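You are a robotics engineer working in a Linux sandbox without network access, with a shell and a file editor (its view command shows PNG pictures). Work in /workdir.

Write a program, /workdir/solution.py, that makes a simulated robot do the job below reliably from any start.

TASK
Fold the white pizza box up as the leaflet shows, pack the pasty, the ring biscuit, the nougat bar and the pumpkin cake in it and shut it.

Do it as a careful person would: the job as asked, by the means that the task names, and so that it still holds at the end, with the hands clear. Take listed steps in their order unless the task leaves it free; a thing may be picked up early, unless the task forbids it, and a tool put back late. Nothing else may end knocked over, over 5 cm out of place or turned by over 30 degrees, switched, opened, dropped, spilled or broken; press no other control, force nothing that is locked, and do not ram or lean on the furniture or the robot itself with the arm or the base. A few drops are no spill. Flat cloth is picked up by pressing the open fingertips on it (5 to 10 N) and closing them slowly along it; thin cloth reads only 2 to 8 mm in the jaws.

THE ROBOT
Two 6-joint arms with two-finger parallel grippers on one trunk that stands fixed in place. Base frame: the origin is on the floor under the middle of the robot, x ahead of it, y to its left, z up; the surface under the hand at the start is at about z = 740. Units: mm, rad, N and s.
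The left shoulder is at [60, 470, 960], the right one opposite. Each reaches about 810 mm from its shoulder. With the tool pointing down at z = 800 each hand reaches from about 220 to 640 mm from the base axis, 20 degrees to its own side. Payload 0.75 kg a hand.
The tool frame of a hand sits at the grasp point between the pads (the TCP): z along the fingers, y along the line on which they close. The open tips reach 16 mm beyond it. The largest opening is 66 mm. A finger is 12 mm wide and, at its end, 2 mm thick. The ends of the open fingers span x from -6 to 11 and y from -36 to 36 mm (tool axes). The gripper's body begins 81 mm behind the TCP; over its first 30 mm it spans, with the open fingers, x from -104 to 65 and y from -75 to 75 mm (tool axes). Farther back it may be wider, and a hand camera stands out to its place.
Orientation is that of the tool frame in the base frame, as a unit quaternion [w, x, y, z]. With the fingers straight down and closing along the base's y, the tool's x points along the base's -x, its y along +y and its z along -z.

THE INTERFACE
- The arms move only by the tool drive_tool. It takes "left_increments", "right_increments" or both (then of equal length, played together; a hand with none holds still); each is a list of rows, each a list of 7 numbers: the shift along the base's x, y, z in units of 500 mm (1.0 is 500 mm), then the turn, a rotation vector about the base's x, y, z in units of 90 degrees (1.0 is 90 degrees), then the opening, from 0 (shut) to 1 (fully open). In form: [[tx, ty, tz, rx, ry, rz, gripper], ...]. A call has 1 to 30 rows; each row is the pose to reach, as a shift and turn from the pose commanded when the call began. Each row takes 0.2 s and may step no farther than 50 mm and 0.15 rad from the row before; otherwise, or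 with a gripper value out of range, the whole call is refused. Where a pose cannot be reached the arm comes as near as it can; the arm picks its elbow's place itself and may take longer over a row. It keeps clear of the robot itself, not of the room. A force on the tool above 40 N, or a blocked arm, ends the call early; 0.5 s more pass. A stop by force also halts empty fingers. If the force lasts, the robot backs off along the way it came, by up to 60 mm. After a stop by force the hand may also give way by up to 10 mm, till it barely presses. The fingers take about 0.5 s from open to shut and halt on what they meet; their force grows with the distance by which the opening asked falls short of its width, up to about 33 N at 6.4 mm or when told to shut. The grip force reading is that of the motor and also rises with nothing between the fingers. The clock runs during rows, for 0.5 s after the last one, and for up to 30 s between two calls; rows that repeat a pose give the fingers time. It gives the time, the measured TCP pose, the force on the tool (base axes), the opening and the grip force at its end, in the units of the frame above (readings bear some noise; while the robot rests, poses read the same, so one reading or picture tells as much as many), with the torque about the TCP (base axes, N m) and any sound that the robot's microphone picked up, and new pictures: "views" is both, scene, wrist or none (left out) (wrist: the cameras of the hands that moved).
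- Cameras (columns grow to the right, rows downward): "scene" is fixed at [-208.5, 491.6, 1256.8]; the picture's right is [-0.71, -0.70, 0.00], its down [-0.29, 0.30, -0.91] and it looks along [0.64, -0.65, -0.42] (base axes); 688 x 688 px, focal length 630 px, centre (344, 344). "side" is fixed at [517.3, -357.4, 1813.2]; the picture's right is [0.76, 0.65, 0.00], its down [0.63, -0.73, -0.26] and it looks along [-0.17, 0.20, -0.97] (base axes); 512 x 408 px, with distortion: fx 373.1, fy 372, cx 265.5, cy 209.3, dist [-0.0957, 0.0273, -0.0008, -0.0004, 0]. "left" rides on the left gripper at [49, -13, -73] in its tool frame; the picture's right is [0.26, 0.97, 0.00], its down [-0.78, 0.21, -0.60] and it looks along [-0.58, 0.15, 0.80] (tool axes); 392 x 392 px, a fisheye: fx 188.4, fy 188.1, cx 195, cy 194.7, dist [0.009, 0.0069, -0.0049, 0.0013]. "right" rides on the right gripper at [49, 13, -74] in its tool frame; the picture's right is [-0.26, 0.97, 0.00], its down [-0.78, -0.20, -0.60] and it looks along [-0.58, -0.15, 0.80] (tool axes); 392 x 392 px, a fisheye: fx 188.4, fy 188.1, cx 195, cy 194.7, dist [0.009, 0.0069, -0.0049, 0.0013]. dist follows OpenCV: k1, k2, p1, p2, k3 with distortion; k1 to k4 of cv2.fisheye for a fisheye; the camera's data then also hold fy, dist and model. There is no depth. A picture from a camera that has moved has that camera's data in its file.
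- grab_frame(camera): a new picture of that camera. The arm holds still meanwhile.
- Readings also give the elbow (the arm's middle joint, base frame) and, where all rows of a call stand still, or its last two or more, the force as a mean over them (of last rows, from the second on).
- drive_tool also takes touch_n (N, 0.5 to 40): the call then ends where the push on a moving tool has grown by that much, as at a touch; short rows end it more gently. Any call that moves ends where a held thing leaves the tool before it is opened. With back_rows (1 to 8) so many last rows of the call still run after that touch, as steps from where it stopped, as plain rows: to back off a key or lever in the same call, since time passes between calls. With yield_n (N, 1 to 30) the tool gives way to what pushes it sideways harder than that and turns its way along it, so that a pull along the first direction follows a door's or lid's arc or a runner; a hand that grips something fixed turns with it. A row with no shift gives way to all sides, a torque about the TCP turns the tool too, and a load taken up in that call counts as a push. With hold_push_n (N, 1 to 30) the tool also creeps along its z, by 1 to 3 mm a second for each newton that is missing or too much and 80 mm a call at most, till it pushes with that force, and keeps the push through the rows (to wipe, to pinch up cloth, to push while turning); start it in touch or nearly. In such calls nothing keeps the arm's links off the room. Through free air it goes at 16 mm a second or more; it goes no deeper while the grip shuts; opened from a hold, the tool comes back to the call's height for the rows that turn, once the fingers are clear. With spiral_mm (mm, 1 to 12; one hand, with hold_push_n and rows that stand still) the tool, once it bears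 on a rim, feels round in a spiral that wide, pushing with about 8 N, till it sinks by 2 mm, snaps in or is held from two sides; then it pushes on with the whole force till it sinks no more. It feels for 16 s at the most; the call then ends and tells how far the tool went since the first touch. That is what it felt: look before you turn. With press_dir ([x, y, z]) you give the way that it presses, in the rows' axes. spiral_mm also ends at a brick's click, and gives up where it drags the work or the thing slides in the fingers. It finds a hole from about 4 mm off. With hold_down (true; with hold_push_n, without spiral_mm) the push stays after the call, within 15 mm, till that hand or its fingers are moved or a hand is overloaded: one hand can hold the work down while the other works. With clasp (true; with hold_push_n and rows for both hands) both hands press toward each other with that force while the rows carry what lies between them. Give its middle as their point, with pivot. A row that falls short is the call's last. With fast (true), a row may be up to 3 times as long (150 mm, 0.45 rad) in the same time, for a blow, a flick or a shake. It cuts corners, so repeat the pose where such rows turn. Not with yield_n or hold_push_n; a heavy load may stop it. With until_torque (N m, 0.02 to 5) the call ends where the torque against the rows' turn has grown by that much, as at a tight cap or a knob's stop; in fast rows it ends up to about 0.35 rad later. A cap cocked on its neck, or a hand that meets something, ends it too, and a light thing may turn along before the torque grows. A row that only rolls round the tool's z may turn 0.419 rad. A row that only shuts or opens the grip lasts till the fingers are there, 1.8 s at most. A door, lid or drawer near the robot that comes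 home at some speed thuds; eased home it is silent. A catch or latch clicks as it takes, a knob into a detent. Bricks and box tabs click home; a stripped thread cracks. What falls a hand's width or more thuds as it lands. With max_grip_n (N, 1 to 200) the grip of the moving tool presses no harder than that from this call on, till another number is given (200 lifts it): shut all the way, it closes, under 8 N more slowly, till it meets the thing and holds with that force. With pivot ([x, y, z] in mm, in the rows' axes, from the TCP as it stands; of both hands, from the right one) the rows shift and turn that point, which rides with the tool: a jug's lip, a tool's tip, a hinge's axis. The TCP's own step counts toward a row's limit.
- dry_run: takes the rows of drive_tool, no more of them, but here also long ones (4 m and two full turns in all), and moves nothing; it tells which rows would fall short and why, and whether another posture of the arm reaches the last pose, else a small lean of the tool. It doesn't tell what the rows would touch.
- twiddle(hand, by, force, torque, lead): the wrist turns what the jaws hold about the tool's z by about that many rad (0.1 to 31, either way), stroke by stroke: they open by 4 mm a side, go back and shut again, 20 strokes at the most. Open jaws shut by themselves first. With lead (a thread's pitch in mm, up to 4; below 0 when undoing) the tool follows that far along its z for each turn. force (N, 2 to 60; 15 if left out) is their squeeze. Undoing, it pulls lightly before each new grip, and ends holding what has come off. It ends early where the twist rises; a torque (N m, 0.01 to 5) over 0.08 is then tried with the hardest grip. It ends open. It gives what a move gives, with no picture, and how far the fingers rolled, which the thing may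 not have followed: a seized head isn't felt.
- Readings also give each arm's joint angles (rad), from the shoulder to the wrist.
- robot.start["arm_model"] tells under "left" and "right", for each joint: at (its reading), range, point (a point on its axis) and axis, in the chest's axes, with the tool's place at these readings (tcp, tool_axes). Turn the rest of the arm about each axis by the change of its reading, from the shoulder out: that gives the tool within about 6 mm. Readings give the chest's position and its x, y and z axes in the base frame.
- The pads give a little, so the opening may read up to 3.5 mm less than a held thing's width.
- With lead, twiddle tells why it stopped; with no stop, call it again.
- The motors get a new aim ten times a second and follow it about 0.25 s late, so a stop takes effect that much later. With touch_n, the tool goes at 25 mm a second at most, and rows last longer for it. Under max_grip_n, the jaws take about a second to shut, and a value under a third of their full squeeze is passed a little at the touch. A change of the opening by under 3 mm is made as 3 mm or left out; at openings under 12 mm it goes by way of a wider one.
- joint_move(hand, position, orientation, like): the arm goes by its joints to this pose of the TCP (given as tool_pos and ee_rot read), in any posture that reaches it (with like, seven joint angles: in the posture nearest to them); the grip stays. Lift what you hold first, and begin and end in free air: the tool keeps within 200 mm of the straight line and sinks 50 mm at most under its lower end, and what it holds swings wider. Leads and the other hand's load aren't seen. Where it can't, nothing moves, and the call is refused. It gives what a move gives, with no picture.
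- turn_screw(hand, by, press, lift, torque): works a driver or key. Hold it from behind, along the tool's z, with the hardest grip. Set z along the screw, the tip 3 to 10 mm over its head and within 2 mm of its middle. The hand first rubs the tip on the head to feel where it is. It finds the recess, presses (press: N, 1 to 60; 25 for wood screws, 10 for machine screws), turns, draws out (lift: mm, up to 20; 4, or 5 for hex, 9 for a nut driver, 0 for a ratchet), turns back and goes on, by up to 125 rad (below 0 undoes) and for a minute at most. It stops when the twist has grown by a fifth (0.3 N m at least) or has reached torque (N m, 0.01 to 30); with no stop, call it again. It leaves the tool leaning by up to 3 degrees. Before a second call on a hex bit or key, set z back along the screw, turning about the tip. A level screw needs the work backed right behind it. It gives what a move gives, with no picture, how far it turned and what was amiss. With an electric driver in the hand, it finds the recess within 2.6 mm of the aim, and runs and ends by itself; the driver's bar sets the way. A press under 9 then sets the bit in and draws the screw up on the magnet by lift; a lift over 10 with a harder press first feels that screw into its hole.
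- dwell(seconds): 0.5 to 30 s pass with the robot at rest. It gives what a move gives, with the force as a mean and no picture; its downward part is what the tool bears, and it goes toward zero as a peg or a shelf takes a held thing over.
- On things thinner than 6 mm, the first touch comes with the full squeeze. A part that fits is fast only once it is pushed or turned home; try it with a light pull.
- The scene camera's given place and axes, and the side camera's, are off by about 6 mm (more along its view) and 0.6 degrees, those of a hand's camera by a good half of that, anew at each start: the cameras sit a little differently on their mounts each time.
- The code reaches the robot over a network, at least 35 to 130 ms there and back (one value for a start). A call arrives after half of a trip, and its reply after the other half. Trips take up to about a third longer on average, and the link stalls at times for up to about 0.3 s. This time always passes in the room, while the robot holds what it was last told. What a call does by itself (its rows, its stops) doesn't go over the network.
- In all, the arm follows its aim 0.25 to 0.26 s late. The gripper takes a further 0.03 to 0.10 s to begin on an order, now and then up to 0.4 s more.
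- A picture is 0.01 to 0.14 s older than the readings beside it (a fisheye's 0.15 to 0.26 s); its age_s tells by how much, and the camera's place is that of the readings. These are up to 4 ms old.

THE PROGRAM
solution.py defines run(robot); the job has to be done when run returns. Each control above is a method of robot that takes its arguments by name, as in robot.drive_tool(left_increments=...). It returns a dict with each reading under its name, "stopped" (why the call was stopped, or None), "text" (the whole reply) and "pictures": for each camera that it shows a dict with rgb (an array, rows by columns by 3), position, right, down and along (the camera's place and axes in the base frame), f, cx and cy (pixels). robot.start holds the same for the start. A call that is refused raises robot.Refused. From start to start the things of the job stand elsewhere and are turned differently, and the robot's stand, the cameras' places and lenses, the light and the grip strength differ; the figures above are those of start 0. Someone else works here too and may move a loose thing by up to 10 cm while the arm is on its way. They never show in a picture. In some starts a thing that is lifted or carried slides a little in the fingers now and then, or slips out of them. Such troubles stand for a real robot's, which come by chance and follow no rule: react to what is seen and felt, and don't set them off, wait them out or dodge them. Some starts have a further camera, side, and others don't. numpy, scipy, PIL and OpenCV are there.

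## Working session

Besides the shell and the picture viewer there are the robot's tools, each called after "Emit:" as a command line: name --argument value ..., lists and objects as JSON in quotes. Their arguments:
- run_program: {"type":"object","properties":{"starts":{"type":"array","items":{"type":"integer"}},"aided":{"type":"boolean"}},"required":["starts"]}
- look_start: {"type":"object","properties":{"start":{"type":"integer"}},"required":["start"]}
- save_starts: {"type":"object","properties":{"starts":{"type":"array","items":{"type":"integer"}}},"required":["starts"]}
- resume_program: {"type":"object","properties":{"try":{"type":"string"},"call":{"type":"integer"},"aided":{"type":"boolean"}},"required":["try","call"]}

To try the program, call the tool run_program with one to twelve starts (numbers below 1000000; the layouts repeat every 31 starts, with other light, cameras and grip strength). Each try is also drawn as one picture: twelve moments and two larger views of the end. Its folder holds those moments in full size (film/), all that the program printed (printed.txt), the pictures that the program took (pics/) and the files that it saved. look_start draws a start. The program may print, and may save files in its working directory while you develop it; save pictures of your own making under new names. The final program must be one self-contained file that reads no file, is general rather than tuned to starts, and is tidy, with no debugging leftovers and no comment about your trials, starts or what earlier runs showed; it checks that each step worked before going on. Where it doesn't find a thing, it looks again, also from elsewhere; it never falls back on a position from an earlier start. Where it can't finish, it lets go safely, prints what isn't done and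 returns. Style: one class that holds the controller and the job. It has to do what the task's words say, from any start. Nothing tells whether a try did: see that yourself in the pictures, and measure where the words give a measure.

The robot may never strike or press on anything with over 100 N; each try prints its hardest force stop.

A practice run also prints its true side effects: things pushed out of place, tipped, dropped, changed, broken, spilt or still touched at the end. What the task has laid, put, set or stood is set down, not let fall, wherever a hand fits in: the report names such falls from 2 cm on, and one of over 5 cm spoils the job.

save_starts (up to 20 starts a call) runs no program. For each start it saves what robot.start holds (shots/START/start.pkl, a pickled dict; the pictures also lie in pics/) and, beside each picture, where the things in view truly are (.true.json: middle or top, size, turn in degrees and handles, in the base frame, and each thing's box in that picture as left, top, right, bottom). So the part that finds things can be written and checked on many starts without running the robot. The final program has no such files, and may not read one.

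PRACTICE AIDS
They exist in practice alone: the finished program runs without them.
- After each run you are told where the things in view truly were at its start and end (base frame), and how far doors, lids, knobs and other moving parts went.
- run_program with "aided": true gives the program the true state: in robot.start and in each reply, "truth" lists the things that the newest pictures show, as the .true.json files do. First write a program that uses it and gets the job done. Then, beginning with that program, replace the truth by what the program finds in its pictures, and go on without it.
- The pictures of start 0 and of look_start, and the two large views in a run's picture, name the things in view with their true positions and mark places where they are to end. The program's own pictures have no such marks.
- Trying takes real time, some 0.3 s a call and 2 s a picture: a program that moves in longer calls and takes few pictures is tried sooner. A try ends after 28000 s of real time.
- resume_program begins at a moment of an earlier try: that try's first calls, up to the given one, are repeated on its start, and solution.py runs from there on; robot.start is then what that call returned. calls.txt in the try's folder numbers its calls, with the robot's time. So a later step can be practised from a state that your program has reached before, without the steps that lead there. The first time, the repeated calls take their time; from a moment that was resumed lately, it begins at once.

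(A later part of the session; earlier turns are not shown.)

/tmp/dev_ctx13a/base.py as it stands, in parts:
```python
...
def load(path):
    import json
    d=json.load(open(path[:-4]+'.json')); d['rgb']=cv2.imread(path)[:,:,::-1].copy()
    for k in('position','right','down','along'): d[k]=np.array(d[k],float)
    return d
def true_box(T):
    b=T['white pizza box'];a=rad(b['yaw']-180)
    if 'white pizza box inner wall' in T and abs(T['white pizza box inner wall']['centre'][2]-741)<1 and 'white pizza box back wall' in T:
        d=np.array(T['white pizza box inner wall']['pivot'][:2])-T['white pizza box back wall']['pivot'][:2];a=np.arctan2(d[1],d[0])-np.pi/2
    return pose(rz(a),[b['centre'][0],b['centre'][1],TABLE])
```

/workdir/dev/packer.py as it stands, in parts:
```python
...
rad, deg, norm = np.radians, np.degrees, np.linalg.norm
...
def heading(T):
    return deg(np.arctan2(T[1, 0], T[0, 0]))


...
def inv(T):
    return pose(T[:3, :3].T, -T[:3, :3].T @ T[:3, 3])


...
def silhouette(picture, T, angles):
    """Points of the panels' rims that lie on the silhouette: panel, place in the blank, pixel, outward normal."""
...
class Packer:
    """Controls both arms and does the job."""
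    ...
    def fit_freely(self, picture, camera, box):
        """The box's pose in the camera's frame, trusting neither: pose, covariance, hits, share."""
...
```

```bash
cd /workdir/dev; sed -n 300,550p p_job.py; cat har.py
```

```text
        def wrong_turn(spot):
            arm = spot - self.tray[:3, 3]
            turn = np.cross(arm, apply(move, spot) - spot)[2] / (arm @ arm + 110**2)
            return abs(turn - rad(heading(move))) + norm(arm) / 3000

        spots = apply(self.tray, lifted(list(product(range(-120, 121, 10), range(-60, 61, 10))), 0))
        for spot, lean, turn in product(sorted(spots, key=wrong_turn), (25, 3), (1, -1)):
            T = planar(*spot[:2], deg(np.arctan2(*(SHOULDER['left'] - spot)[1::-1])), TABLE) @ abreast(
                0, 0, TRAY_FLOOR, lean, turn)
            end = pose(p=apply(move, spot) - spot) @ T
            if clear_of(self.foods, spot, 24) and self.handy('left', [raised(T, 60), T, end]):
                self.land('left', partial(raised, T), 12, 10, 60)
                self.follow('left', between(T, end, 8, 1) + [end], press=10)
                self.leave('left', partial(raised, end), 60)
                self.tray = target
                self.say('tray', apply(inv(target) @ move, spot)[:2], target[:2, 3], round(heading(target)), self.truth['baking sheet']['centre'][:2], self.truth['baking sheet']['yaw'])
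                return
        raise Trouble('the tray is out of reach')

    def draw_tray(self, angles=(0, 15, 30, 45, 60), least=30):
        """Draws the tray toward the left arm, turning off by the first of these angles that keeps it in the clear."""
        way = max(((SHOULDER['left'] - food[:3, 3])[:2] for food in self.foods.values()), key=norm)
        rim = dense(apply(self.box, rectangle(2 * HALF_WIDTH, 2 * HALF_LENGTH)))
        for angle in angles:
            shift = rz(-rad(angle))[:2, :2] @ unit(way) * np.clip(norm(way) - 590, least, 130)
            if self.off_tray(rim - [*shift, 0]) > 8 and self.tray[0, 3] + shift[0] > self.edge + 90:
                break
        self.slide_tray(planar(*shift, 0) @ self.tray)
        self.find_foods(list(self.foods))

    def approach(self, name):
        """Brings the open left hand over a food and makes sure of it by a close look. Returns the plan for it."""
        for _ in range(8):
            if name not in self.foods and self.find_foods([name]) and name in self.find_foods(FOODS.keys() - self.packed):
                raise Trouble(f'the {name} is not to be seen')
            plan, before = self.plan_grasp(name), self.foods[name]
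            if plan is None:
                self.draw_tray()
                continue
            place, take, lay = plan
            self.travel('left', raised(take, 50), OPEN)
            if not self.spot(name, [self.picture('left')], before, 28):
                del self.foods[name]
                continue
            food = self.foods[name]
            turn = (heading(food) - heading(before) + 90) % 180 - 90
            if apart(food, before)[0] < 8 and abs(turn) < 12:
                return place, pose(rz(rad(turn)), food[:3, 3]) @ pose(p=-before[:3, 3]) @ take, lay
        raise Trouble(f'the {name} can not be reached')

    def pick_up(self, name):
        hand = 'left'
        place, take, lay = self.approach(name)
        del self.foods[name]
        self.line(hand, raised(take, 22), min(FOODS[name][1] + 20, OPEN), learn=True)
        self.settle(hand, raised(take, 20))
        self.line(hand, take, step=8, learn=True)
        self.line(hand, take, 0, hold=6, onward=True, max_grip_n=SOFT_GRIP)
        self.food(f'{name} gripped', name)
        self.held = place, take, inv(self.box) @ raised(lay, (self.tool(hand) - take)[2, 3])

    def set_down(self, T):
        """From above, sets the held food down with the tool at T. Says whether it stayed in the fingers till then."""
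        hand = 'left'
        if self.gap(hand) > 10:
            self.line(hand, raised(T, 8), step=12, learn=True)
            self.line(hand, raised(T, -1), step=3, onward=True)
        kept, self.held = self.gap(hand) > 10, None
        if kept:
            self.line(hand, raised(T, -1), self.gap(hand) + 8, hold=2, onward=True)
            self.follow(hand, [raised(T, z) for z in (3, 10, 25, 45)], onward=True)
        self.line(hand, raised(T, 72), OPEN, hold=1, onward=True)
        return kept

    def pack(self, name):
        """Moves a food into the box; if it slips out on the way, finds it and takes it again."""
        if self.wary:
            self.make_room((0, 0), overhang=45, left=packing())
        for _ in range(4):
            self.park('right')
            if not self.held:
                self.pick_up(name)
            place, _, lay = self.held
            self.travel('left', raised(self.box @ lay, 70), over=92)
            self.check_box('left')
            kept = self.set_down(self.box @ lay)
            self.food(f'kept {kept}', name)
            if self.find_packed(name, [self.picture('left')]) or self.find_packed(name, self.locate((0, 0))):
                return
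            if self.find_foods([name]) and kept:
                self.packed[name] = planar(*place, 90)
                return
        raise Trouble(f'the {name} keeps slipping out of the fingers')

    def bring_near(self):
        """Finds the food and brings the box within the left hand's reach; the tray may have to give way."""
        if self.find_foods(FOODS):
            raise Trouble('some of the food is not to be seen')
        if self.tray_home is None:
            self.tray_home = self.tray
        if self.prospect({'left': packing()}, 45) < 3:
            self.draw_tray((35, 50), 130)
        self.make_room((0, 0), overhang=45, left=packing())

    def put_tray_back(self):
        """Takes the box out of the way and slides the tray to where it was."""
        for count in range(6):
            shift, turn = apart(self.tray, self.tray_home)
            if shift < 12 + 4 * count and turn < 0.1 + 0.04 * count:
                return
            if count == 0:
                present, self.tray = self.tray, self.tray_home
                try:
                    self.make_room((0, 0), right={0: [pose(DOWN, [0, 0, 100])]})
                finally:
                    self.tray = present
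            self.slide_tray(blend(self.tray, self.tray_home, min(135 / (shift + 1), 1)))
            self.look_at_tray()
        raise Trouble('the tray does not go back to its place')

    # ------------------------------------------------------------ shutting

    def gape(self):
        """By how many degrees the lid is open, going by the right fingertip that lies on it."""
        tips = [TIP + [0, side * OPEN / 2, 0] for side in (1, -1)]
        _, y, z = max(apply(inv(self.box) @ self.tool('right'), tips), key=lambda tip: tip[2])
        return 1.07 * deg(np.arctan2(z - 54.2, y + HALF_LENGTH))

    def tuck_flap(self, behind):
        """The left hand bends the flap in and keeps it so, while the right one lowers the lid till the flap is inside."""
        before, flap = self.on_box(before_wall), self.on_box(on_flap)
        heights = iter(np.arange(71.5, 45, -1.5))

        def lower(gape):
            while self.gape() > gape:
                z = next(heights, None)
                if z is None:
                    raise Trouble('the lid does not go down')
                self.line('right', behind(-45, z), step=1, onward=True, hold=1, press=0)
            return self.gape()

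        gape = lower(25)
        self.follow('left', [before(*step) for step in ((15, 45), (30, 65), (38, 92), (34, 15 + 4.2 * gape))]
                    + [flap(gape, 52, 10)], [40] * 5, onward=True)
        self.settle('left', flap(gape, 52, 10))
        self.follow('left', [flap(gape, bend) for bend in (*range(56, 122, 5), 124, 124)], onward=True, press=0)
        self.tell(f'bent {gape:.0f}', 'left', 'front wall')
        while gape > 9.5:
            self.line('left', flap(gape, 124), step=3, onward=True, hold=1, press=0)
            gape = lower(gape - 1.5)
            self.tell(f'{gape:.0f}', 'left', 'front wall')
        self.follow('left', [before(*step) for step in ((-8, 62), (0, 65), (10, 72), (25, 85))], onward=True)
        self.tell('left away', 'left', 'front wall')

    def shut(self):
        """The right hand swings the lid over; the left one stops the box from sliding, then guides the flap in."""
        way = [(250, 85, -45), (225, 90, -45), (205, 100, -45), (185, 112, -45), (165, 125, -47), (140, 140, -50),
               (115, 152, -54), (95, 160, -58), (75, 166, -60), (62, 135, -60), (48, 100, -60), (34, 72, -58),
               (24, 72, -54), (14, 72, -50), (6, 72, -47), (0, 72, -45)]
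        ways = {turn: [behind_lid(turn, *step) for step in ((265, 170), *way[::4], way[10], (-43, 72))] for turn in (1, -1)}
        turn = self.make_room((0, 0), right=ways, left={0: [before_wall(4, 36, 40), on_flap(28, 55), on_flap(12, 124)]})
        behind, before = self.on_box(behind_lid, turn), self.on_box(before_wall)
        self.travel('right', behind(265, 170), OPEN, over=250)
        self.travel('left', before(16, 70, 40), 60)
        self.line('left', before(14, 40, 40))
        self.line('left', before(4, 36, 40), learn=True)
        self.line('right', behind(*way[0]))
        self.expect('back wall', 75, 30)
        self.expect('lid', 50, 30)
        self.follow('right', [behind(*step) for step in way[1:]], onward=True)
        self.line('right', behind(-43, 73), step=3, onward=True, hold=1)
        self.tell('swung', 'right', 'back wall')
        self.tuck_flap(behind)
        for lean, z, force in ((-38, 57, 2), (-30, 53, 5), (-30, 52, 10)):
            self.line('right', behind(2 - OPEN * np.cos(rad(lean)), z, lean), step=3, onward=True, hold=2, press=force)
        self.call('dwell', seconds=6)
        self.tell('pressed', 'right', 'back wall')
        self.follow('right', [behind(-55 + 0.5 * z, 53 + z, -30) for z in (0, 2, 4, 7, 10, 20, 40, 60, 90, 120)], onward=True)
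        for expectation in (('back wall', 85, 0.5), ('lid', 92, 24), ('lid flap', 75, 20)):
            self.expect(*expectation)
        self.locate((0, 0), (0, -140))
        if self.angles['back wall'] + self.angles['lid'] < 168:
            raise Trouble('the lid sprang open')

    # ------------------------------------------------------------ the job

    def steps(self):
        """The steps of the job in their order, each with its name."""
        sides = sorted(('left side', 'right side'), key=lambda side: -self.prospect({'right': folding(side, WALL)}))
        for side in sides:
            yield f'folding the {side} up', partial(self.fold, side, WALL, 143, 78.5, 10)
        for ear in ('left front ear', 'left back ear', 'right front ear', 'right back ear'):
            yield f'folding the {ear} in', partial(self.swing_ear, ear, EAR_SWING)
        yield 'prying the top of the front wall up', self.pry
        yield 'creasing the top of the front wall', partial(self.fold, 'wall top', 55.1, 155, 79, 5, 4)
        for side in sides:
            yield f'standing the {side} upright', partial(self.nudge, side)
        yield 'folding the front wall up', partial(self.fold, 'front wall', 51.7, 81, 36, 3, 4)
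        yield 'rolling the inner wall over', self.lock_front
        for ear in ('left back ear', 'right back ear'):
            yield f'pressing the {ear} in', partial(self.swing_ear, ear, EAR_PRESS)
        for wing in ('left lid wing', 'right lid wing'):
            yield f'folding the {wing} in', partial(self.fold, wing, 43.9, 168, 89, 4)
        yield 'folding the lid flap in', partial(self.fold, 'lid flap', 42, 112, 46)
        yield 'raising the back wall', self.raise_back
        yield 'bringing the box within reach', self.bring_near
        for name in sorted(FOODS, key=lambda name: norm(self.foods.get(name, self.box)[:3, 3] - SHOULDER['left'])):
            yield f'packing the {name}', partial(self.pack, name)
        yield 'putting the tray back', self.put_tray_back
        yield 'shutting the lid', self.shut

    def attempt(self, step):
        """Does a step, beginning it again where it goes wrong."""
        for left in (3, 2, 1, 0):
            self.wary = 12 - 4 * left
            try:
                return step()
            except Trouble as trouble:
                self.say('again', self.n, trouble)
                for hand in SIGN:
                    self.escape(hand)
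                self.distrust()
                if not left:
                    raise

    def run(self):
        """Does the job; where it can't, sets down what it holds and tells what isn't done."""
        name = 'finding the blank'
        try:
            self.attempt(lambda: self.look_round(self.calibrate()))
            for name, step in self.steps():
                self.attempt(step)
        except Trouble as trouble:
            undone = ['folding the box'] * (self.tray_home is None) + [f'packing the {food}' for food in FOODS
                                                                       if food not in self.packed]
            print(f'Stopped while {name}: {trouble}. Not done: {", ".join(undone + ["shutting the box"])}.')
            with suppress(Trouble):
                if self.held:
                    self.travel('left', raised(self.held[1], 70), over=92)
                    self.set_down(self.held[1])
        else:
            print('The box is folded, packed and shut.')
        for hand in SIGN:
            with suppress(Trouble):
                self.park(hand)
"""dev harness round packer.Packer"""
from packer import *
import packer,pickle,time,traceback,base
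np.set_printoptions(precision=1,suppress=True,linewidth=200)
OUTF=None
def say(*a,brief=True):
    global OUTF
    if OUTF is None: OUTF=open('out.txt','w'),open('full.txt','w')
    for f in OUTF[not brief:]: print(*a,file=f,flush=True)
def detail(*a): say(*a,brief=False)
SHORT={'left side':'Ls','right side':'Rs','left front ear':'Lf','right front ear':'Rf','left back ear':'Lb','right back ear':'Rb','front wall':'F','wall top':'A','inner wall':'B','back wall':'K','lid':'L','left lid wing':'Lw','right lid wing':'Rw','lid flap':'P'}
def SHOW(n):
    for k,v in(('side',('Ls','Rs','Lf','Lb','Rf','Rb')),('ear',('Ls','Rs','Lf','Lb','Rf','Rb')),('top',('F','A','B')),('front wall',('F','A','B','Ls','Rs','Lf','Rf')),('inner',('F','A','B','Ls','Rs','Lf','Rf'))):
        if k in n: return v
    return ('K','L','P','Lw','Rw')
class Dev(Packer):
    show=();snap=True;heard=''
    def __init__(s,robot,state=None):
        Dev.last=s;s.truth={};s.n=0;s.log=[];s.states={}
        if state:
            s.robot=robot;s.now={};s.unsure=set();s.__dict__.update(pickle.load(open(f'/workdir/runs/{state[0]}/states.pkl','rb'))[state[1]]);s.note(robot.start)
        else: super().__init__(robot)
    def note(s,r):
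        super().note(r)
        for t in r.get('truth',[]): s.truth[t['name']]=t
        if 'truth' in r: s.fresh={t['name']:t for t in r['truth']}
    def call(s,control,**k):
        r=super().call(control,**k);s.n+=1
        if r.get('stopped'): (detail if 'left the tool' in r['stopped'] else say)('STOP',s.n,r['stopped'][11:].split('(the read')[0].split(';')[0].replace('the force on the tool passed its limit','F').replace('the held thing left the tool','slip'))
        for l in r.get('text','').split('\n'):
            if 'short' in l or 'reach' in l or 'sound' in l or 'hear' in l or 'microphone' in l: say('TEXT',s.n,l.replace('out of reach, approached as far as the arm can','')[:130])
        return r
    def picture(s,name):
        p,c=super().picture(name)
        s.log.append(dict(name=name,p={k:v for k,v in p.items() if k!='smooth'},cam=c,n=s.n,q={h:s.joints(h) for h in SIGN},tool={h:s.tool(h) for h in SIGN},gap={h:s.gap(h) for h in SIGN},truth=dict(s.truth),seen=set(getattr(s,'fresh',())),box=s.box,angles=dict(s.angles)));return p,c
    def mark(s,tag):
        s.states[s.n]=pickle.loads(pickle.dumps({k:v for k,v in s.__dict__.items() if k not in('robot','log','states','show')}));A=s.tangles();say('#',tag,s.n,f"t{s.now['t']:.0f}",*[f'{v}{A.get(k,0):.0f}' for k,v in SHORT.items() if v in s.show])
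    def tangles(s): return {n[16:]:t['now'] for n,t in s.truth.items() if 'now' in t}
    def tbox0(s):
        F=getattr(s,'fresh',s.truth);W='white pizza box'
        if W not in F: return base.true_box(s.truth)
        b=F[W];a=rad((b['yaw'])%360-180);P=[[0,0]];Q=[b['centre'][:2]]
        for n,(par,pt,ax,_) in PANELS.items():
            t=F.get(W+' '+n)
            if t and (par=='base' or (abs(t['pivot'][2]-741)<.5 and n in('lid','lid flap','wall top','inner wall'))): P.append(pt);Q.append(t['pivot'][:2])
        P=np.array(P,float);Q=np.array(Q,float);p=P-P.mean(0);q=(Q-Q.mean(0))@rz(a)[:2,:2]
        a+=(p[:,0]*q[:,1]-p[:,1]*q[:,0]).sum()/((p*p).sum()+57**2)
        return pose(rz(a),[*(Q.mean(0)-rz(a)[:2,:2]@P.mean(0)),TABLE])
    def st(s,tag,hand='right',K=np.eye(4),flip=None):
        if 'white pizza box' not in s.truth: return detail(tag,s.gap(hand),s.now[hand+'_force'])
        b=s.tbox();A=s.tangles();T=inv(b@K)@s.tool(hand);g=s.gap(hand);a,c=sorted([apply(T,TIP+[0,k*g/2,0]) for k in(1,-1)],key=lambda p:p[0])
        detail(tag,a,c,'g',g,s.now[hand+'_grip_force'],'F',np.round(s.now[hand+'_force']),' '.join(f'{v}{A.get(k,0):.0f}'+'?'*('white pizza box '+k not in s.fresh) for k,v in SHORT.items() if v in s.show),'box',b[:2,3],round(heading(b)))
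    def say(s,*a): say(*a)
    def gauge(s): s.G=s.box@inv(s.tbox0());say('gauge',s.box[:2,3]-s.tbox0()[:2,3],round(heading(s.G),1))
    G=np.eye(4)
    def tbox(s): return s.G@s.tbox0()
    def located(s,box,angles,share,views):
        n=len(views);tb=s.tbox();A=s.tangles();d=inv(tb)@box
        fresh=set().union(*[e['seen'] for e in s.log[-n:]])
        for e in s.log[-n:]: e.update(truth=dict(s.truth),fresh=fresh,tbox=tb,focus=1,doubt=dict(s.doubt),est=(box,angles,share))
        bad=[k for k in angles if s.doubt[k]>3 and abs(angles[k]-A.get(k,0))>(6 if 'ear' not in k else 28)]
        say('loc',s.n,np.r_[d[:2,3],heading(d)],f'{share:.2f}',*[f"{SHORT[k]}{A.get(k,0):.0f}>{v:.0f}" for k,v in angles.items() if s.doubt[k]>3],brief=bool(bad) or norm(d[:2,3])>3.5)
    def spotted(s,name,score,food,reach):
        t=s.truth[name];d=inv(s.G@planar(*t['centre'][:2],t['yaw']))@food
        say('spot',s.n,name[:4],reach,f'{score:.1f}',d[:2,3],round((heading(d)+90)%180-90),brief=bool(score<1.1 or norm(d[:2,3])>8))
    def checked(s,hand,n,share): s.log[-1]['land']=1;say('check',s.n,hand,n,f'{share:.2f}',brief=share<.55)
    def go(s,first='',last=None):
        on=not first
        for name,f in s.steps():
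            on=on or first in name
            if on:
                s.show=SHOW(name);detail('==',name);s.attempt(f);s.mark(''.join(w[:3].title() for w in name.split() if w!='the'))
                if last and last in name: return
    def food(s,tag,name):
        t=s.truth[name];T=s.tool('left');say(tag,'tip',apply(T,TIP),'lean',round(deg(np.arccos(-T[2,2]))),'g',s.gap('left'),s.now['left_grip_force'],t['centre'],t['yaw'],t['tilt'],'?'*(name not in s.fresh),'inbox',apply(inv(s.box)@s.G,t['centre']),brief='False' in tag)
    def tell(s,tag,hand,name): s.st(tag,hand,crease(name))
    def save(s): pickle.dump(s.log,open('log.pkl','wb'));pickle.dump(s.states,open('states.pkl','wb'))
def main(f):
    def run(robot):
        try: f(robot)
        except Trouble as e: say('TROUBLE',Dev.last.n,e,[f.name for f in traceback.extract_tb(e.__traceback__)][3:])
        except Exception: say(traceback.format_exc()[-600:])
        finally: Dev.last.save()
    return run
def adopt(robot,state):
    """a Dev from a state of the old framework (start 1, true gauge)"""
    import ctl
    c=Dev(robot,('036_start1',48));G=c.tbox0=base.true_box(pickle.load(open('/workdir/runs/036_start1/states.pkl','rb'))[48]['truth'])@inv(c.box)
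    d=pickle.load(open(f'/workdir/runs/{state[0]}/states.pkl','rb'))[state[1]]
    c.truth=d['truth'];c.now.update(d['r']);c.note(robot.start);c.n=d['n']
    for h in SIGN: c.errors[h][6:12]=untwist(G@twist(c.errors[h][6:12]))
    c.command['right']=d['cmd']['right'];c.opening['right']=d['g']['right'];c.aim['right']=c.tool('right');c.bias['right']=d['bias']['right']
    c.synchronise('left');c.box=c.tbox();return c
```

```bash
cd /workdir/runs; for s in 345 347 366; do echo == $s; cat 098_start$s/out.txt | head -20; ls -la 098_start$s | head -20; done; cat ../dev/ov.py; cat ../dev/t30.py
```

```text
== 345
again 150 the pictures of the blank do not agree
again 302 the pictures of the blank do not agree
again 453 the pictures of the blank do not agree
again 603 the pictures of the blank do not agree
TROUBLE 605 the pictures of the blank do not agree ['<lambda>', 'calibrate']
total 185668
drwxr-xr-x   4 agent agent      4096 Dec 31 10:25 .
drwxr-xr-x 157 agent agent      4096 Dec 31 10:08 ..
-rw-r--r--   1 agent agent     13908 Jan  1  1970 calls.txt
drwxr-xr-x   2 agent agent      4096 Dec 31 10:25 film
-rw-r--r--   1 agent agent   1146683 Jan  1  1970 film.png
-rw-r--r--   1 agent agent       273 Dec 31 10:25 full.txt
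-rw-r--r--   1 agent agent 188906508 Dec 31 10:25 log.pkl
-rw-r--r--   1 agent agent       273 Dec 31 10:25 out.txt
drwxr-xr-x   2 agent agent     20480 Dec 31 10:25 pics
-rw-r--r--   1 agent agent         0 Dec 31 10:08 printed.txt
-rw-r--r--   1 agent agent       185 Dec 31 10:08 solution.py
-rw-r--r--   1 agent agent         5 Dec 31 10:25 states.pkl
== 347
again 150 the pictures of the blank do not agree
again 301 the pictures of the blank do not agree
again 453 the pictures of the blank do not agree
again 605 the pictures of the blank do not agree
TROUBLE 607 the pictures of the blank do not agree ['<lambda>', 'calibrate']
total 185684
drwxr-xr-x   4 agent agent      4096 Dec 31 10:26 .
drwxr-xr-x 157 agent agent      4096 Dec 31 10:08 ..
-rw-r--r--   1 agent agent     13964 Jan  1  1970 calls.txt
drwxr-xr-x   2 agent agent      4096 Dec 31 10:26 film
-rw-r--r--   1 agent agent   1145852 Jan  1  1970 film.png
-rw-r--r--   1 agent agent       273 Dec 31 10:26 full.txt
-rw-r--r--   1 agent agent 188920830 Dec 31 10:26 log.pkl
-rw-r--r--   1 agent agent       273 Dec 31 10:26 out.txt
drwxr-xr-x   2 agent agent     20480 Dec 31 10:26 pics
-rw-r--r--   1 agent agent         0 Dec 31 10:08 printed.txt
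-rw-r--r--   1 agent agent       185 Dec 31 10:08 solution.py
-rw-r--r--   1 agent agent         5 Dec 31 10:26 states.pkl
== 366
again 147 the pictures of the blank do not agree
again 295 the pictures of the blank do not agree
again 443 the pictures of the blank do not agree
again 591 the pictures of the blank do not agree
TROUBLE 593 the pictures of the blank do not agree ['<lambda>', 'calibrate']
total 185732
drwxr-xr-x   4 agent agent      4096 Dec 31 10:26 .
drwxr-xr-x 157 agent agent      4096 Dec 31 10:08 ..
-rw-r--r--   1 agent agent     13641 Jan  1  1970 calls.txt
drwxr-xr-x   2 agent agent      4096 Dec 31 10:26 film
-rw-r--r--   1 agent agent   1195275 Jan  1  1970 film.png
-rw-r--r--   1 agent agent       273 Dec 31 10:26 full.txt
-rw-r--r--   1 agent agent 188920099 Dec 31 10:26 log.pkl
-rw-r--r--   1 agent agent       273 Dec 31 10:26 out.txt
drwxr-xr-x   2 agent agent     20480 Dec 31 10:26 pics
-rw-r--r--   1 agent agent         0 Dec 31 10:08 printed.txt
-rw-r--r--   1 agent agent       185 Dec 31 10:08 solution.py
-rw-r--r--   1 agent agent         5 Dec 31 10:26 states.pkl
"""overlay truth (green) / estimate (red) on logged views: ov.py out RUN:n ..."""
import sys,pickle
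from packer import *
def angs(e): return {n[16:]:t['now'] for n,t in e['truth'].items() if 'now' in t}
def draw(e,z=2,est=True):
    p=dict(e['p']);p['smooth']=cv2.GaussianBlur(np.float32(p['rgb']),(0,0),.7)
    im=cv2.resize(p['rgb'],None,fx=z,fy=z,interpolation=cv2.INTER_CUBIC).copy()
    for box,A,c in [(e['tbox'],angs(e),(0,200,0))]+([(e['est'][0],e['est'][1],(255,0,0))] if est else []):
        _,_,px,nn=silhouette(p,inv(e['cam'])@box,A)
        o,f=card_edges(p,px,nn,4) if len(px) else ([],[])
        for q,ff in zip(px,f): cv2.circle(im,tuple(np.int32((q+.5)*z)),2 if ff else 1,c if ff or c[0] else (0,0,255),-1)
    return im
if __name__=='__main__':
    ims=[]
    for a in sys.argv[2:]:
        r,n=a.split(':');L=[e for e in pickle.load(open(f'/workdir/runs/{r}/log.pkl','rb')) if 'est' in e and e['n']<=int(n)]
        ims+= [draw(e) for e in L if e['est'] is L[-1]['est'] or np.allclose(e['est'][0],L[-1]['est'][0])][:2]
    while len(ims)%2: ims.append(ims[0]*0)
    cv2.imwrite(sys.argv[1],np.vstack([np.hstack(ims[i:i+2]) for i in range(0,len(ims),2)])[...,::-1])
import sys
sys.argv=['x','0']
src=open('/workdir/dev/fake.py').read().split("class P(Packer)")[0]
exec(src)
r=Fake(0,0);r.out=[]
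p=Packer(r);t=time.time()
v=p.calibrate();print(time.time()-t,p.box[:2,3],heading(p.box),r.box[:2,3],heading(r.box),len(v))
p.look_round(v);print(p.edge,p.leaflet[:2,3],p.tray[:2,3],r.tray[:2,3],time.time()-t)
p.find_box();print(p.box[:2,3])
```

```bash
cd /workdir/dev; cat > t33.py <<'E'
import sys,pickle
from packer import *
import base
np.set_printoptions(precision=1,suppress=True,linewidth=200)
for s in sys.argv[1:]:
    L=pickle.load(open(f'/workdir/runs/098_start{s}/log.pkl','rb'))[:26]
    pickle.dump(L,open(f'/tmp/cal{s}.pkl','wb'))
    tb=base.true_box(L[0]['truth']);print(s,'true',tb[:2,3],round(heading(tb),1))
    P=Packer.__new__(Packer);P.angles={}
    for e in L:
        p=dict(e['p']);p['smooth']=cv2.GaussianBlur(np.float32(p['rgb']),(0,0),.7)
        T,cov,hits,share=P.fit_freely(p,e['cam'],e['box']);f=e['cam']@T
        print(e['n'],e['name'],e['box'][:2,3],round(heading(e['box'])),hits,round(share,2),f[:3,3],round(heading(f)),round(deg(np.arccos(f[2,2])),1))
E
python t33.py 345 347 366
```

```text
345 true [ 424. -236.] 5.8
5 right [ 434.1 -244.1] 6 162 0.91 [ 419.3 -230.2  747.5] 1 2.7
7 right [ 432.3 -243.8] 2 80 0.59 [ 430.2 -203.4  754.8] -4 8.1
9 right [ 463.  -182.5] -3 77 0.45 [ 444.3 -194.   777.7] -7 4.4
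11 right [ 463.  -182.5] -3 20 0.15 [ 455.5 -181.4  743.6] -1 2.4
13 right [ 463.  -182.5] -3 38 0.26 [ 501.  -201.6  754. ] -12 1.6
15 right [ 463.  -182.5] -3 157 0.99 [ 470.3 -208.8  733.7] -3 1.8
17 right [ 412.  -222.4] 2 107 0.97 [ 405.1 -241.1  727.4] 0 1.8
19 right [ 414.9 -240.1] 3 140 0.99 [ 411.3 -251.4  744.5] 4 1.8
21 right [ 422.5 -243. ] 5 116 1.0 [ 426.5 -244.5  739.9] 5 0.5
23 right [ 424.  -241.2] 5 109 1.0 [ 424.8 -243.1  740.2] 5 0.8
25 right [ 428.4 -241.8] 5 94 0.99 [ 430.4 -241.7  739.8] 5 0.7
28 right [ 429.4 -242. ] 5 144 0.99 [ 430.4 -241.7  738.9] 5 0.1
31 left [ 429.2 -242.4] 5 89 0.54 [ 398.3 -206.6  777. ] 2 11.3
33 left [ 400.1 -196.9] 12 56 0.43 [ 375.9 -209.3  727.6] 9 1.6
35 left [ 400.1 -196.9] 12 29 0.22 [ 398.7 -216.4  739.4] 5 1.6
38 left [ 400.1 -196.9] 12 64 0.47 [ 381.3 -192.2  748.9] 16 3.4
40 left [ 400.1 -196.9] 12 27 0.21 [ 405.  -188.5  746.3] 8 1.0
42 left [ 400.1 -196.9] 12 45 0.49 [ 420.7 -191.5  785.3] 15 4.7
44 left [ 400.1 -196.9] 12 76 0.66 [ 423.4 -201.7  726.3] 12 2.2
46 left [ 424.  -227.9] 6 76 0.61 [ 414.5 -223.1  725.1] 6 4.0
50 scene [ 425.6 -227.9] 6 302 0.98 [ 434.1 -244.1  725.1] 6 0.5
51 right [ 425.6 -227.9] 6 206 0.99 [ 414.  -237.3  743.4] 1 2.9
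52 side [ 425.6 -227.9] 6 200 0.89 [ 427.5 -225.7  741.1] 6 0.7
54 right [ 434.  -244.1] 6 161 0.9 [ 419.2 -230.   747.6] 1 2.7
56 right [ 431.3 -244.1] 1 77 0.57 [ 429.3 -203.5  755.1] -4 8.2
58 right [ 463.1 -181.6] -3 74 0.43 [ 445.7 -194.7  777.9] -7 4.5
347 true [ 375. -160.] 7.2
5 right [ 376.4 -161.7] 7 185 0.98 [ 374.6 -149.7  738.5] -1 4.4
7 right [ 391.1 -173.4] 0 128 0.98 [ 385.4 -181.3  743.6] 0 2.2
9 right [ 382.9 -171.8] 5 212 1.0 [ 382.7 -168.3  737.3] 5 0.8
11 right [ 389.4 -171.6] 6 126 1.0 [ 387.1 -171.4  738.7] 6 0.0
13 right [ 386.6 -170.7] 6 174 0.99 [ 387.6 -170.2  739.8] 6 0.4
15 right [ 388.2 -170. ] 6 144 0.99 [ 387.2 -170.6  740.3] 6 0.3
17 right [ 387.9 -168.8] 6 133 0.99 [ 386.9 -168.1  740.3] 6 0.2
19 right [ 388.3 -167.2] 6 159 1.0 [ 387.7 -165.9  739.5] 6 0.3
21 right [ 388.1 -167.3] 6 130 1.0 [ 387.8 -166.2  739.8] 6 0.2
23 right [ 387.4 -167.2] 6 112 1.0 [ 387.3 -164.8  740. ] 6 0.4
25 right [ 386.1 -167.5] 6 128 1.0 [ 387.2 -166.1  740. ] 6 0.5
28 right [ 386.4 -167.4] 6 172 1.0 [ 385.6 -168.   738.9] 6 0.6
31 left [ 386.9 -166.6] 6 79 0.55 [ 358.6 -149.7  770.7] 1 4.8
33 left [ 391.5 -168.2] 5 64 0.59 [ 376.4 -172.4  742.9] 3 4.7
35 left [ 406.1 -186.3] 2 101 0.6 [ 397.8 -187.8  734.9] -1 2.5
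38 left [ 404.3 -185.1] 3 80 0.56 [ 383.6 -197.9  735.8] 3 3.3
40 left [ 406.4 -187.6] 2 20 0.18 [ 379.  -198.7  758.8] -5 2.7
42 left [ 406.4 -187.6] 2 82 0.72 [ 408.9 -168.9  728. ] 3 1.3
44 left [ 378.1 -158.7] 7 84 0.64 [ 375.3 -155.7  744.9] 6 5.1
46 left [ 375.1 -155.6] 8 78 0.51 [ 416.6 -147.   732.4] 11 1.4
50 scene [ 367.3 -149.4] 9 306 0.97 [ 376.4 -161.7  749.2] 7 0.5
51 right [ 367.3 -149.4] 9 192 1.0 [ 382.9 -150.7  741.3] -1 4.8
52 side [ 367.3 -149.4] 9 204 0.85 [ 372.7 -159.   743.2] 7 0.2
54 right [ 376.4 -161.7] 7 182 0.99 [ 373.6 -151.2  737.9] -1 4.4
56 right [ 391.2 -173.6] 0 131 0.92 [ 385.6 -181.5  743.3] 0 2.2
58 right [ 382.7 -172.6] 5 212 1.0 [ 383.2 -167.8  737.5] 5 0.8
366 true [ 412. -108.] -7.4
5 right [ 402.9 -118.3] -8 231 0.98 [ 411.9 -131.8  726.8] -5 3.6
7 right [ 419.1 -108.5] -6 116 0.85 [ 416.4 -113.1  743.1] -6 0.3
9 right [ 413.4 -105.5] -6 193 0.87 [414.2 -99.7 736.9] -6 0.4
11 right [ 419.5 -104.4] -6 118 0.94 [ 416.7 -103.6  739.2] -6 0.3
13 right [ 421.5 -103.2] -6 167 1.0 [ 422.5 -103.   741.6] -6 0.2
15 right [ 424.7 -103.9] -6 165 0.99 [ 424.5 -104.3  740.4] -6 0.2
17 right [ 424.4 -104. ] -6 133 0.98 [ 424.5 -104.4  740.2] -6 0.4
19 right [ 425.  -104.1] -6 147 1.0 [ 424.5 -102.7  739.6] -6 0.1
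21 right [ 424.4 -104.1] -6 140 0.99 [ 424.3 -102.7  740. ] -7 0.3
23 right [ 423.6 -104. ] -6 117 0.99 [ 422.8 -101.9  739.4] -7 0.3
25 right [ 423.  -104.3] -6 84 0.97 [ 423.6 -100.4  739.8] -6 0.9
28 right [ 422.8 -104.4] -6 163 0.98 [ 422.2 -103.8  739.2] -6 0.3
31 left [ 422.1 -104.3] -6 85 0.57 [ 373.3 -110.   769.3] -16 9.9
33 left [ 430.6 -108.5] -8 134 0.97 [ 411.2 -113.9  716.7] -7 6.6
35 left [ 450.5 -129.9] -11 160 0.92 [ 450.5 -126.7  735.3] -10 7.6
38 left [ 435.  -115.9] -8 69 0.66 [ 413.2 -115.4  763. ] -8 0.2
40 left [ 434.  -114.9] -8 111 0.95 [ 441.9 -104.3  728.6] -7 4.8
42 left [ 430.7 -110.6] -8 93 0.6 [ 439.9 -103.4  751.5] -7 5.0
44 left [ 430.5 -110.6] -8 109 0.93 [ 435.1 -106.   732.7] -7 2.0
46 left [ 432.8 -114. ] -8 112 0.88 [ 436.1 -118.9  742.2] -7 2.1
49 scene [ 430.3 -111.1] -8 266 0.88 [ 402.8 -118.3  737.1] -8 0.1
50 right [ 430.3 -111.1] -8 212 1.0 [ 404.9 -133.3  719.7] -5 3.5
51 side [ 430.3 -111.1] -8 179 0.86 [ 410.5 -109.7  746.3] -7 0.5
53 right [ 402.7 -118.1] -8 238 0.99 [ 413.  -131.9  727.1] -5 3.6
55 right [ 419.7 -108.7] -6 115 0.85 [ 416.1 -112.8  742.7] -6 0.3
57 right [ 413.3 -105.5] -6 194 0.87 [ 413.9 -101.1  737.1] -6 0.3
```

```bash
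cd /workdir/dev; cat > t34.py <<'E'
import sys,pickle,time
from packer import *
import base
np.set_printoptions(precision=1,suppress=True,linewidth=200)
ims=[]
for s in (345,347,366):
    L=pickle.load(open(f'/tmp/cal{s}.pkl','rb'))
    for e in (L[1],L[12],L[13],L[14]):
        p=dict(e['p']);im=p['rgb'].copy()
        _,_,px,nn=silhouette(p,inv(e['cam'])@L[11]['box'],{})
        for q in px: cv2.circle(im,tuple(np.int32(q+.5)),1,(255,0,0),-1)
        ims.append(im)
cv2.imwrite('/tmp/a.png',np.vstack([np.hstack(ims[i:i+4]) for i in (0,4,8)])[...,::-1])
E
python t34.py
```

```text
(no output)
```

View /tmp/a.png

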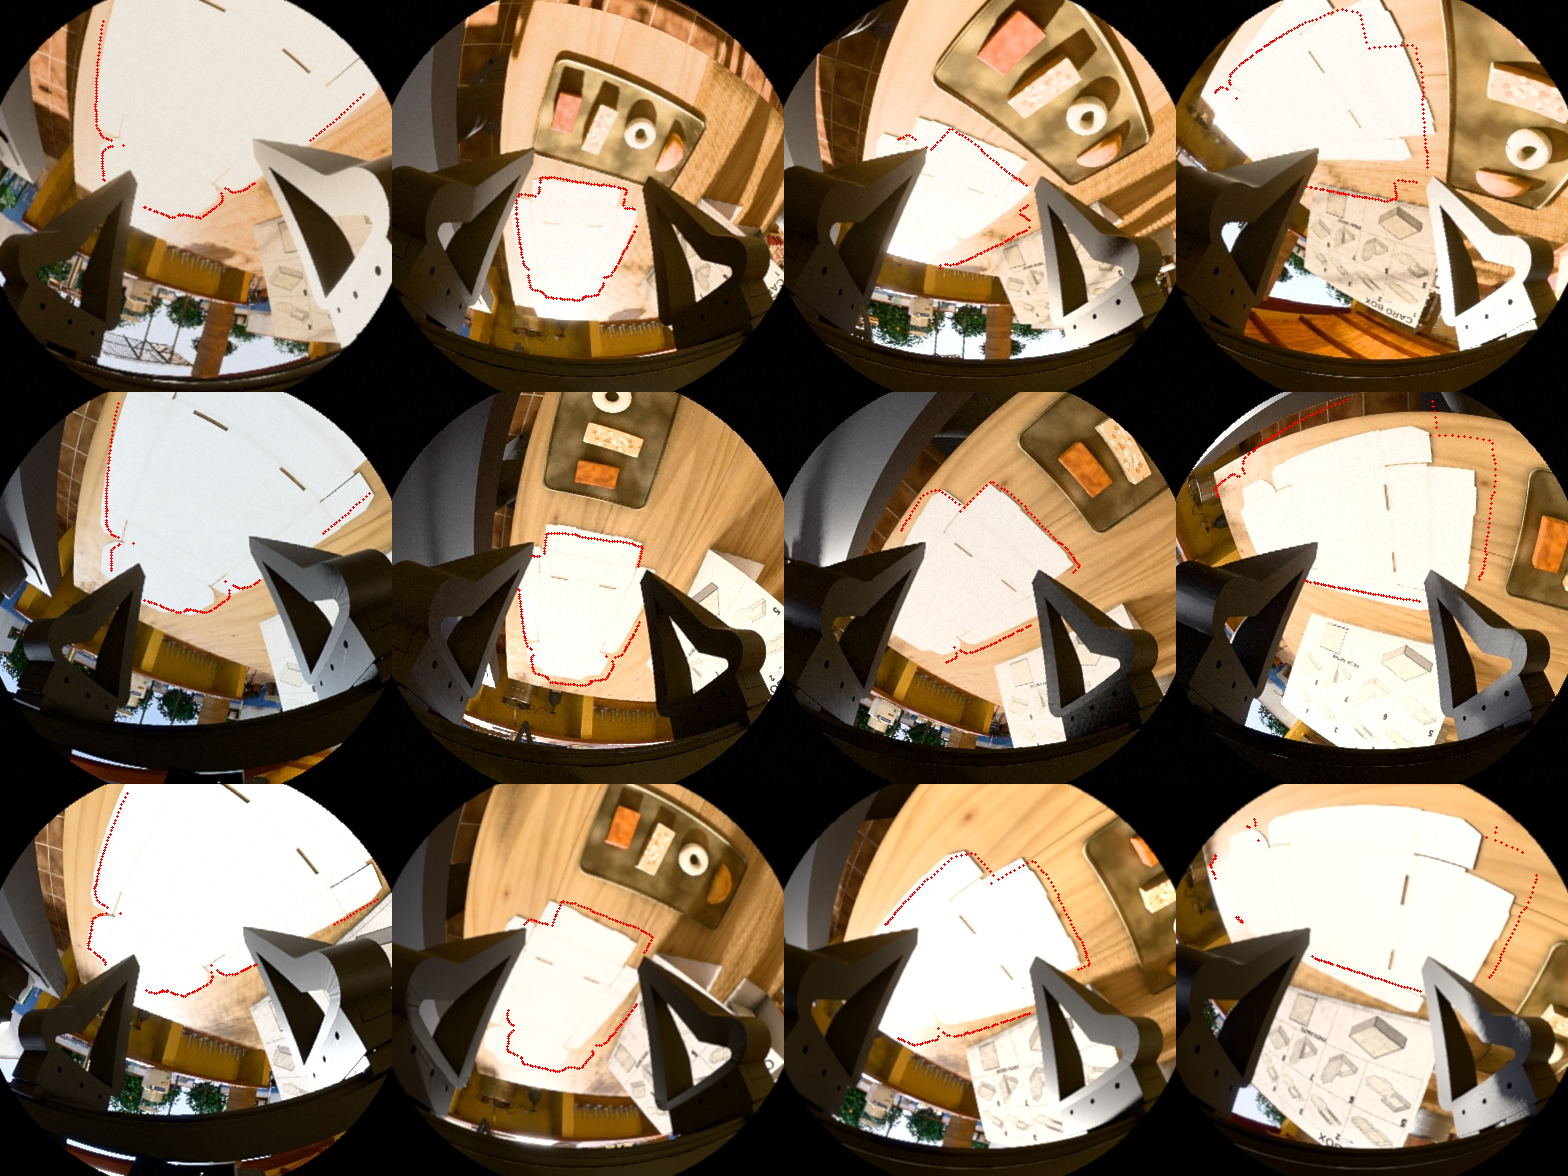

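```bash
cd /workdir/dev; cat > t35.py <<'E'
import sys,pickle,glob,os
from packer import *
out={}
for d in sorted(glob.glob('/workdir/runs/09[0-8]_start*')):
    if not os.path.exists(d+'/log.pkl'): continue
    L=pickle.load(open(d+'/log.pkl','rb'))
    if len(L)<20 or L[0]['n']>12: continue
    L=[e for e in L[:20] if e['n']<50]
    s=int(d.split('start')[1])
    out[os.path.basename(d)]=[{k:e.get(k) for k in('name','p','cam','q','box','n','gap')}|dict(truth=e['truth'] if e is L[0] else None) for e in L]
    print(os.path.basename(d),''.join(e['name'][0] for e in L),end='; ')
pickle.dump(out,open('/tmp/cals.pkl','wb'))
print(L[0].keys(),L[0]['p'].keys())
E
python t35.py; cat base.py | grep -n "def true_box" -A12
```

```text
090_start0 rrrrrrrrrrrrllllllll; 090_start11 rrrrrrrrrrrrllllllll; 090_start13 rrrrrrrrrrrrllllllll; 090_start17 rrrrrrrrrrrrllllllll; 090_start20 rrrrrrrrrrrrllllllll; 090_start23 rrrrrrrrrrrrllllllll; 090_start24 rrrrrrrrrrrrllllllll; 090_start27 rrrrrrrrrrrrllllllll; 090_start29 rrrrrrrrrrrrllllllll; 090_start3 rrrrrrrrrrrrllllllll; 090_start30 rrrrrrrrrrrrllllllll; 090_start7 rrrrrrrrrrrrllllllll; 091_start1 rrrrrrrrrrrrllllllll; 091_start11 rrrrrrrrrrrrllllllll; 091_start13 rrrrrrrrrrrrllllllll; 091_start30 rrrrrrrrrrrrllllllll; 092_start1 rrrrrrrrrrrrllllllll; 092_start11 rrrrrrrrrrrrllllllll; 092_start17 rrrrrrrrrrrrllllllll; 092_start3 rrrrrrrrrrrrllllllll; 092_start30 rrrrrrrrrrrrllllllll; 093_start1 rrrrrrrrrrrrllllllll; 093_start11 rrrrrrrrrrrrllllllll; 093_start17 rrrrrrrrrrrrllllllll; 093_start22 rrrrrrrrrrrrllllllll; 093_start30 rrrrrrrrrrrrllllllll; 093_start5 rrrrrrrrrrrrllllllll; 093_start8 rrrrrrrrrrrrllllllll; 094_start1 rrrrrrrrrrrrllllllll; 094_start13 rrrrrrrrrrrrllllllll; 094_start22 rrrrrrrrrrrrllllllll; 094_start24 rrrrrrrrrrrrllllllll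; 094_start30 rrrrrrrrrrrrllllllll; 094_start5 rrrrrrrrrrrrllllllll; 094_start7 rrrrrrrrrrrrllllllll; 094_start8 rrrrrrrrrrrrllllllll; 096_start310 rrrrrrrrrrrrllllllll; 097_start310 rrrrrrrrrrrrllllllll; 097_start312 rrrrrrrrrrrrllllllll; 097_start313 rrrrrrrrrrrrllllllll; 097_start319 rrrrrrrrrrrrllllllll; 097_start320 rrrrrrrrrrrrllllllll; 097_start323 rrrrrrrrrrrrllllllll; 097_start334 rrrrrrrrrrrrllllllll; 098_start345 rrrrrrrrrrrrllllllll; 098_start347 rrrrrrrrrrrrllllllll; 098_start353 rrrrrrrrrrrrllllllll; 098_start355 rrrrrrrrrrrrllllllll; 098_start356 rrrrrrrrrrrrllllllll; 098_start357 rrrrrrrrrrrrllllllll; 098_start359 rrrrrrrrrrrrllllllll; 098_start360 rrrrrrrrrrrrllllllll; 098_start361 rrrrrrrrrrrrllllllll; 098_start362 rrrrrrrrrrrrllllllll; 098_start364 rrrrrrrrrrrrllllllll; 098_start366 rrrrrrrrrrrrllllllll; dict_keys(['name', 'p', 'cam', 'n', 'q', 'tool', 'gap', 'truth', 'seen', 'box', 'angles']) dict_keys(['position', 'right', 'down', 'along', 'f', 'cx', 'cy', 'fy', 'dist', 'model', 'age_s', 'rgb', 'clear'])
154:def true_box(T):
155-    b=T['white pizza box'];a=rad(b['yaw']-180)
156-    if 'white pizza box inner wall' in T and abs(T['white pizza box inner wall']['centre'][2]-741)<1 and 'white pizza box back wall' in T:
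157-        d=np.array(T['white pizza box inner wall']['pivot'][:2])-T['white pizza box back wall']['pivot'][:2];a=np.arctan2(d[1],d[0])-np.pi/2
158-    return pose(rz(a),[b['centre'][0],b['centre'][1],TABLE])
```

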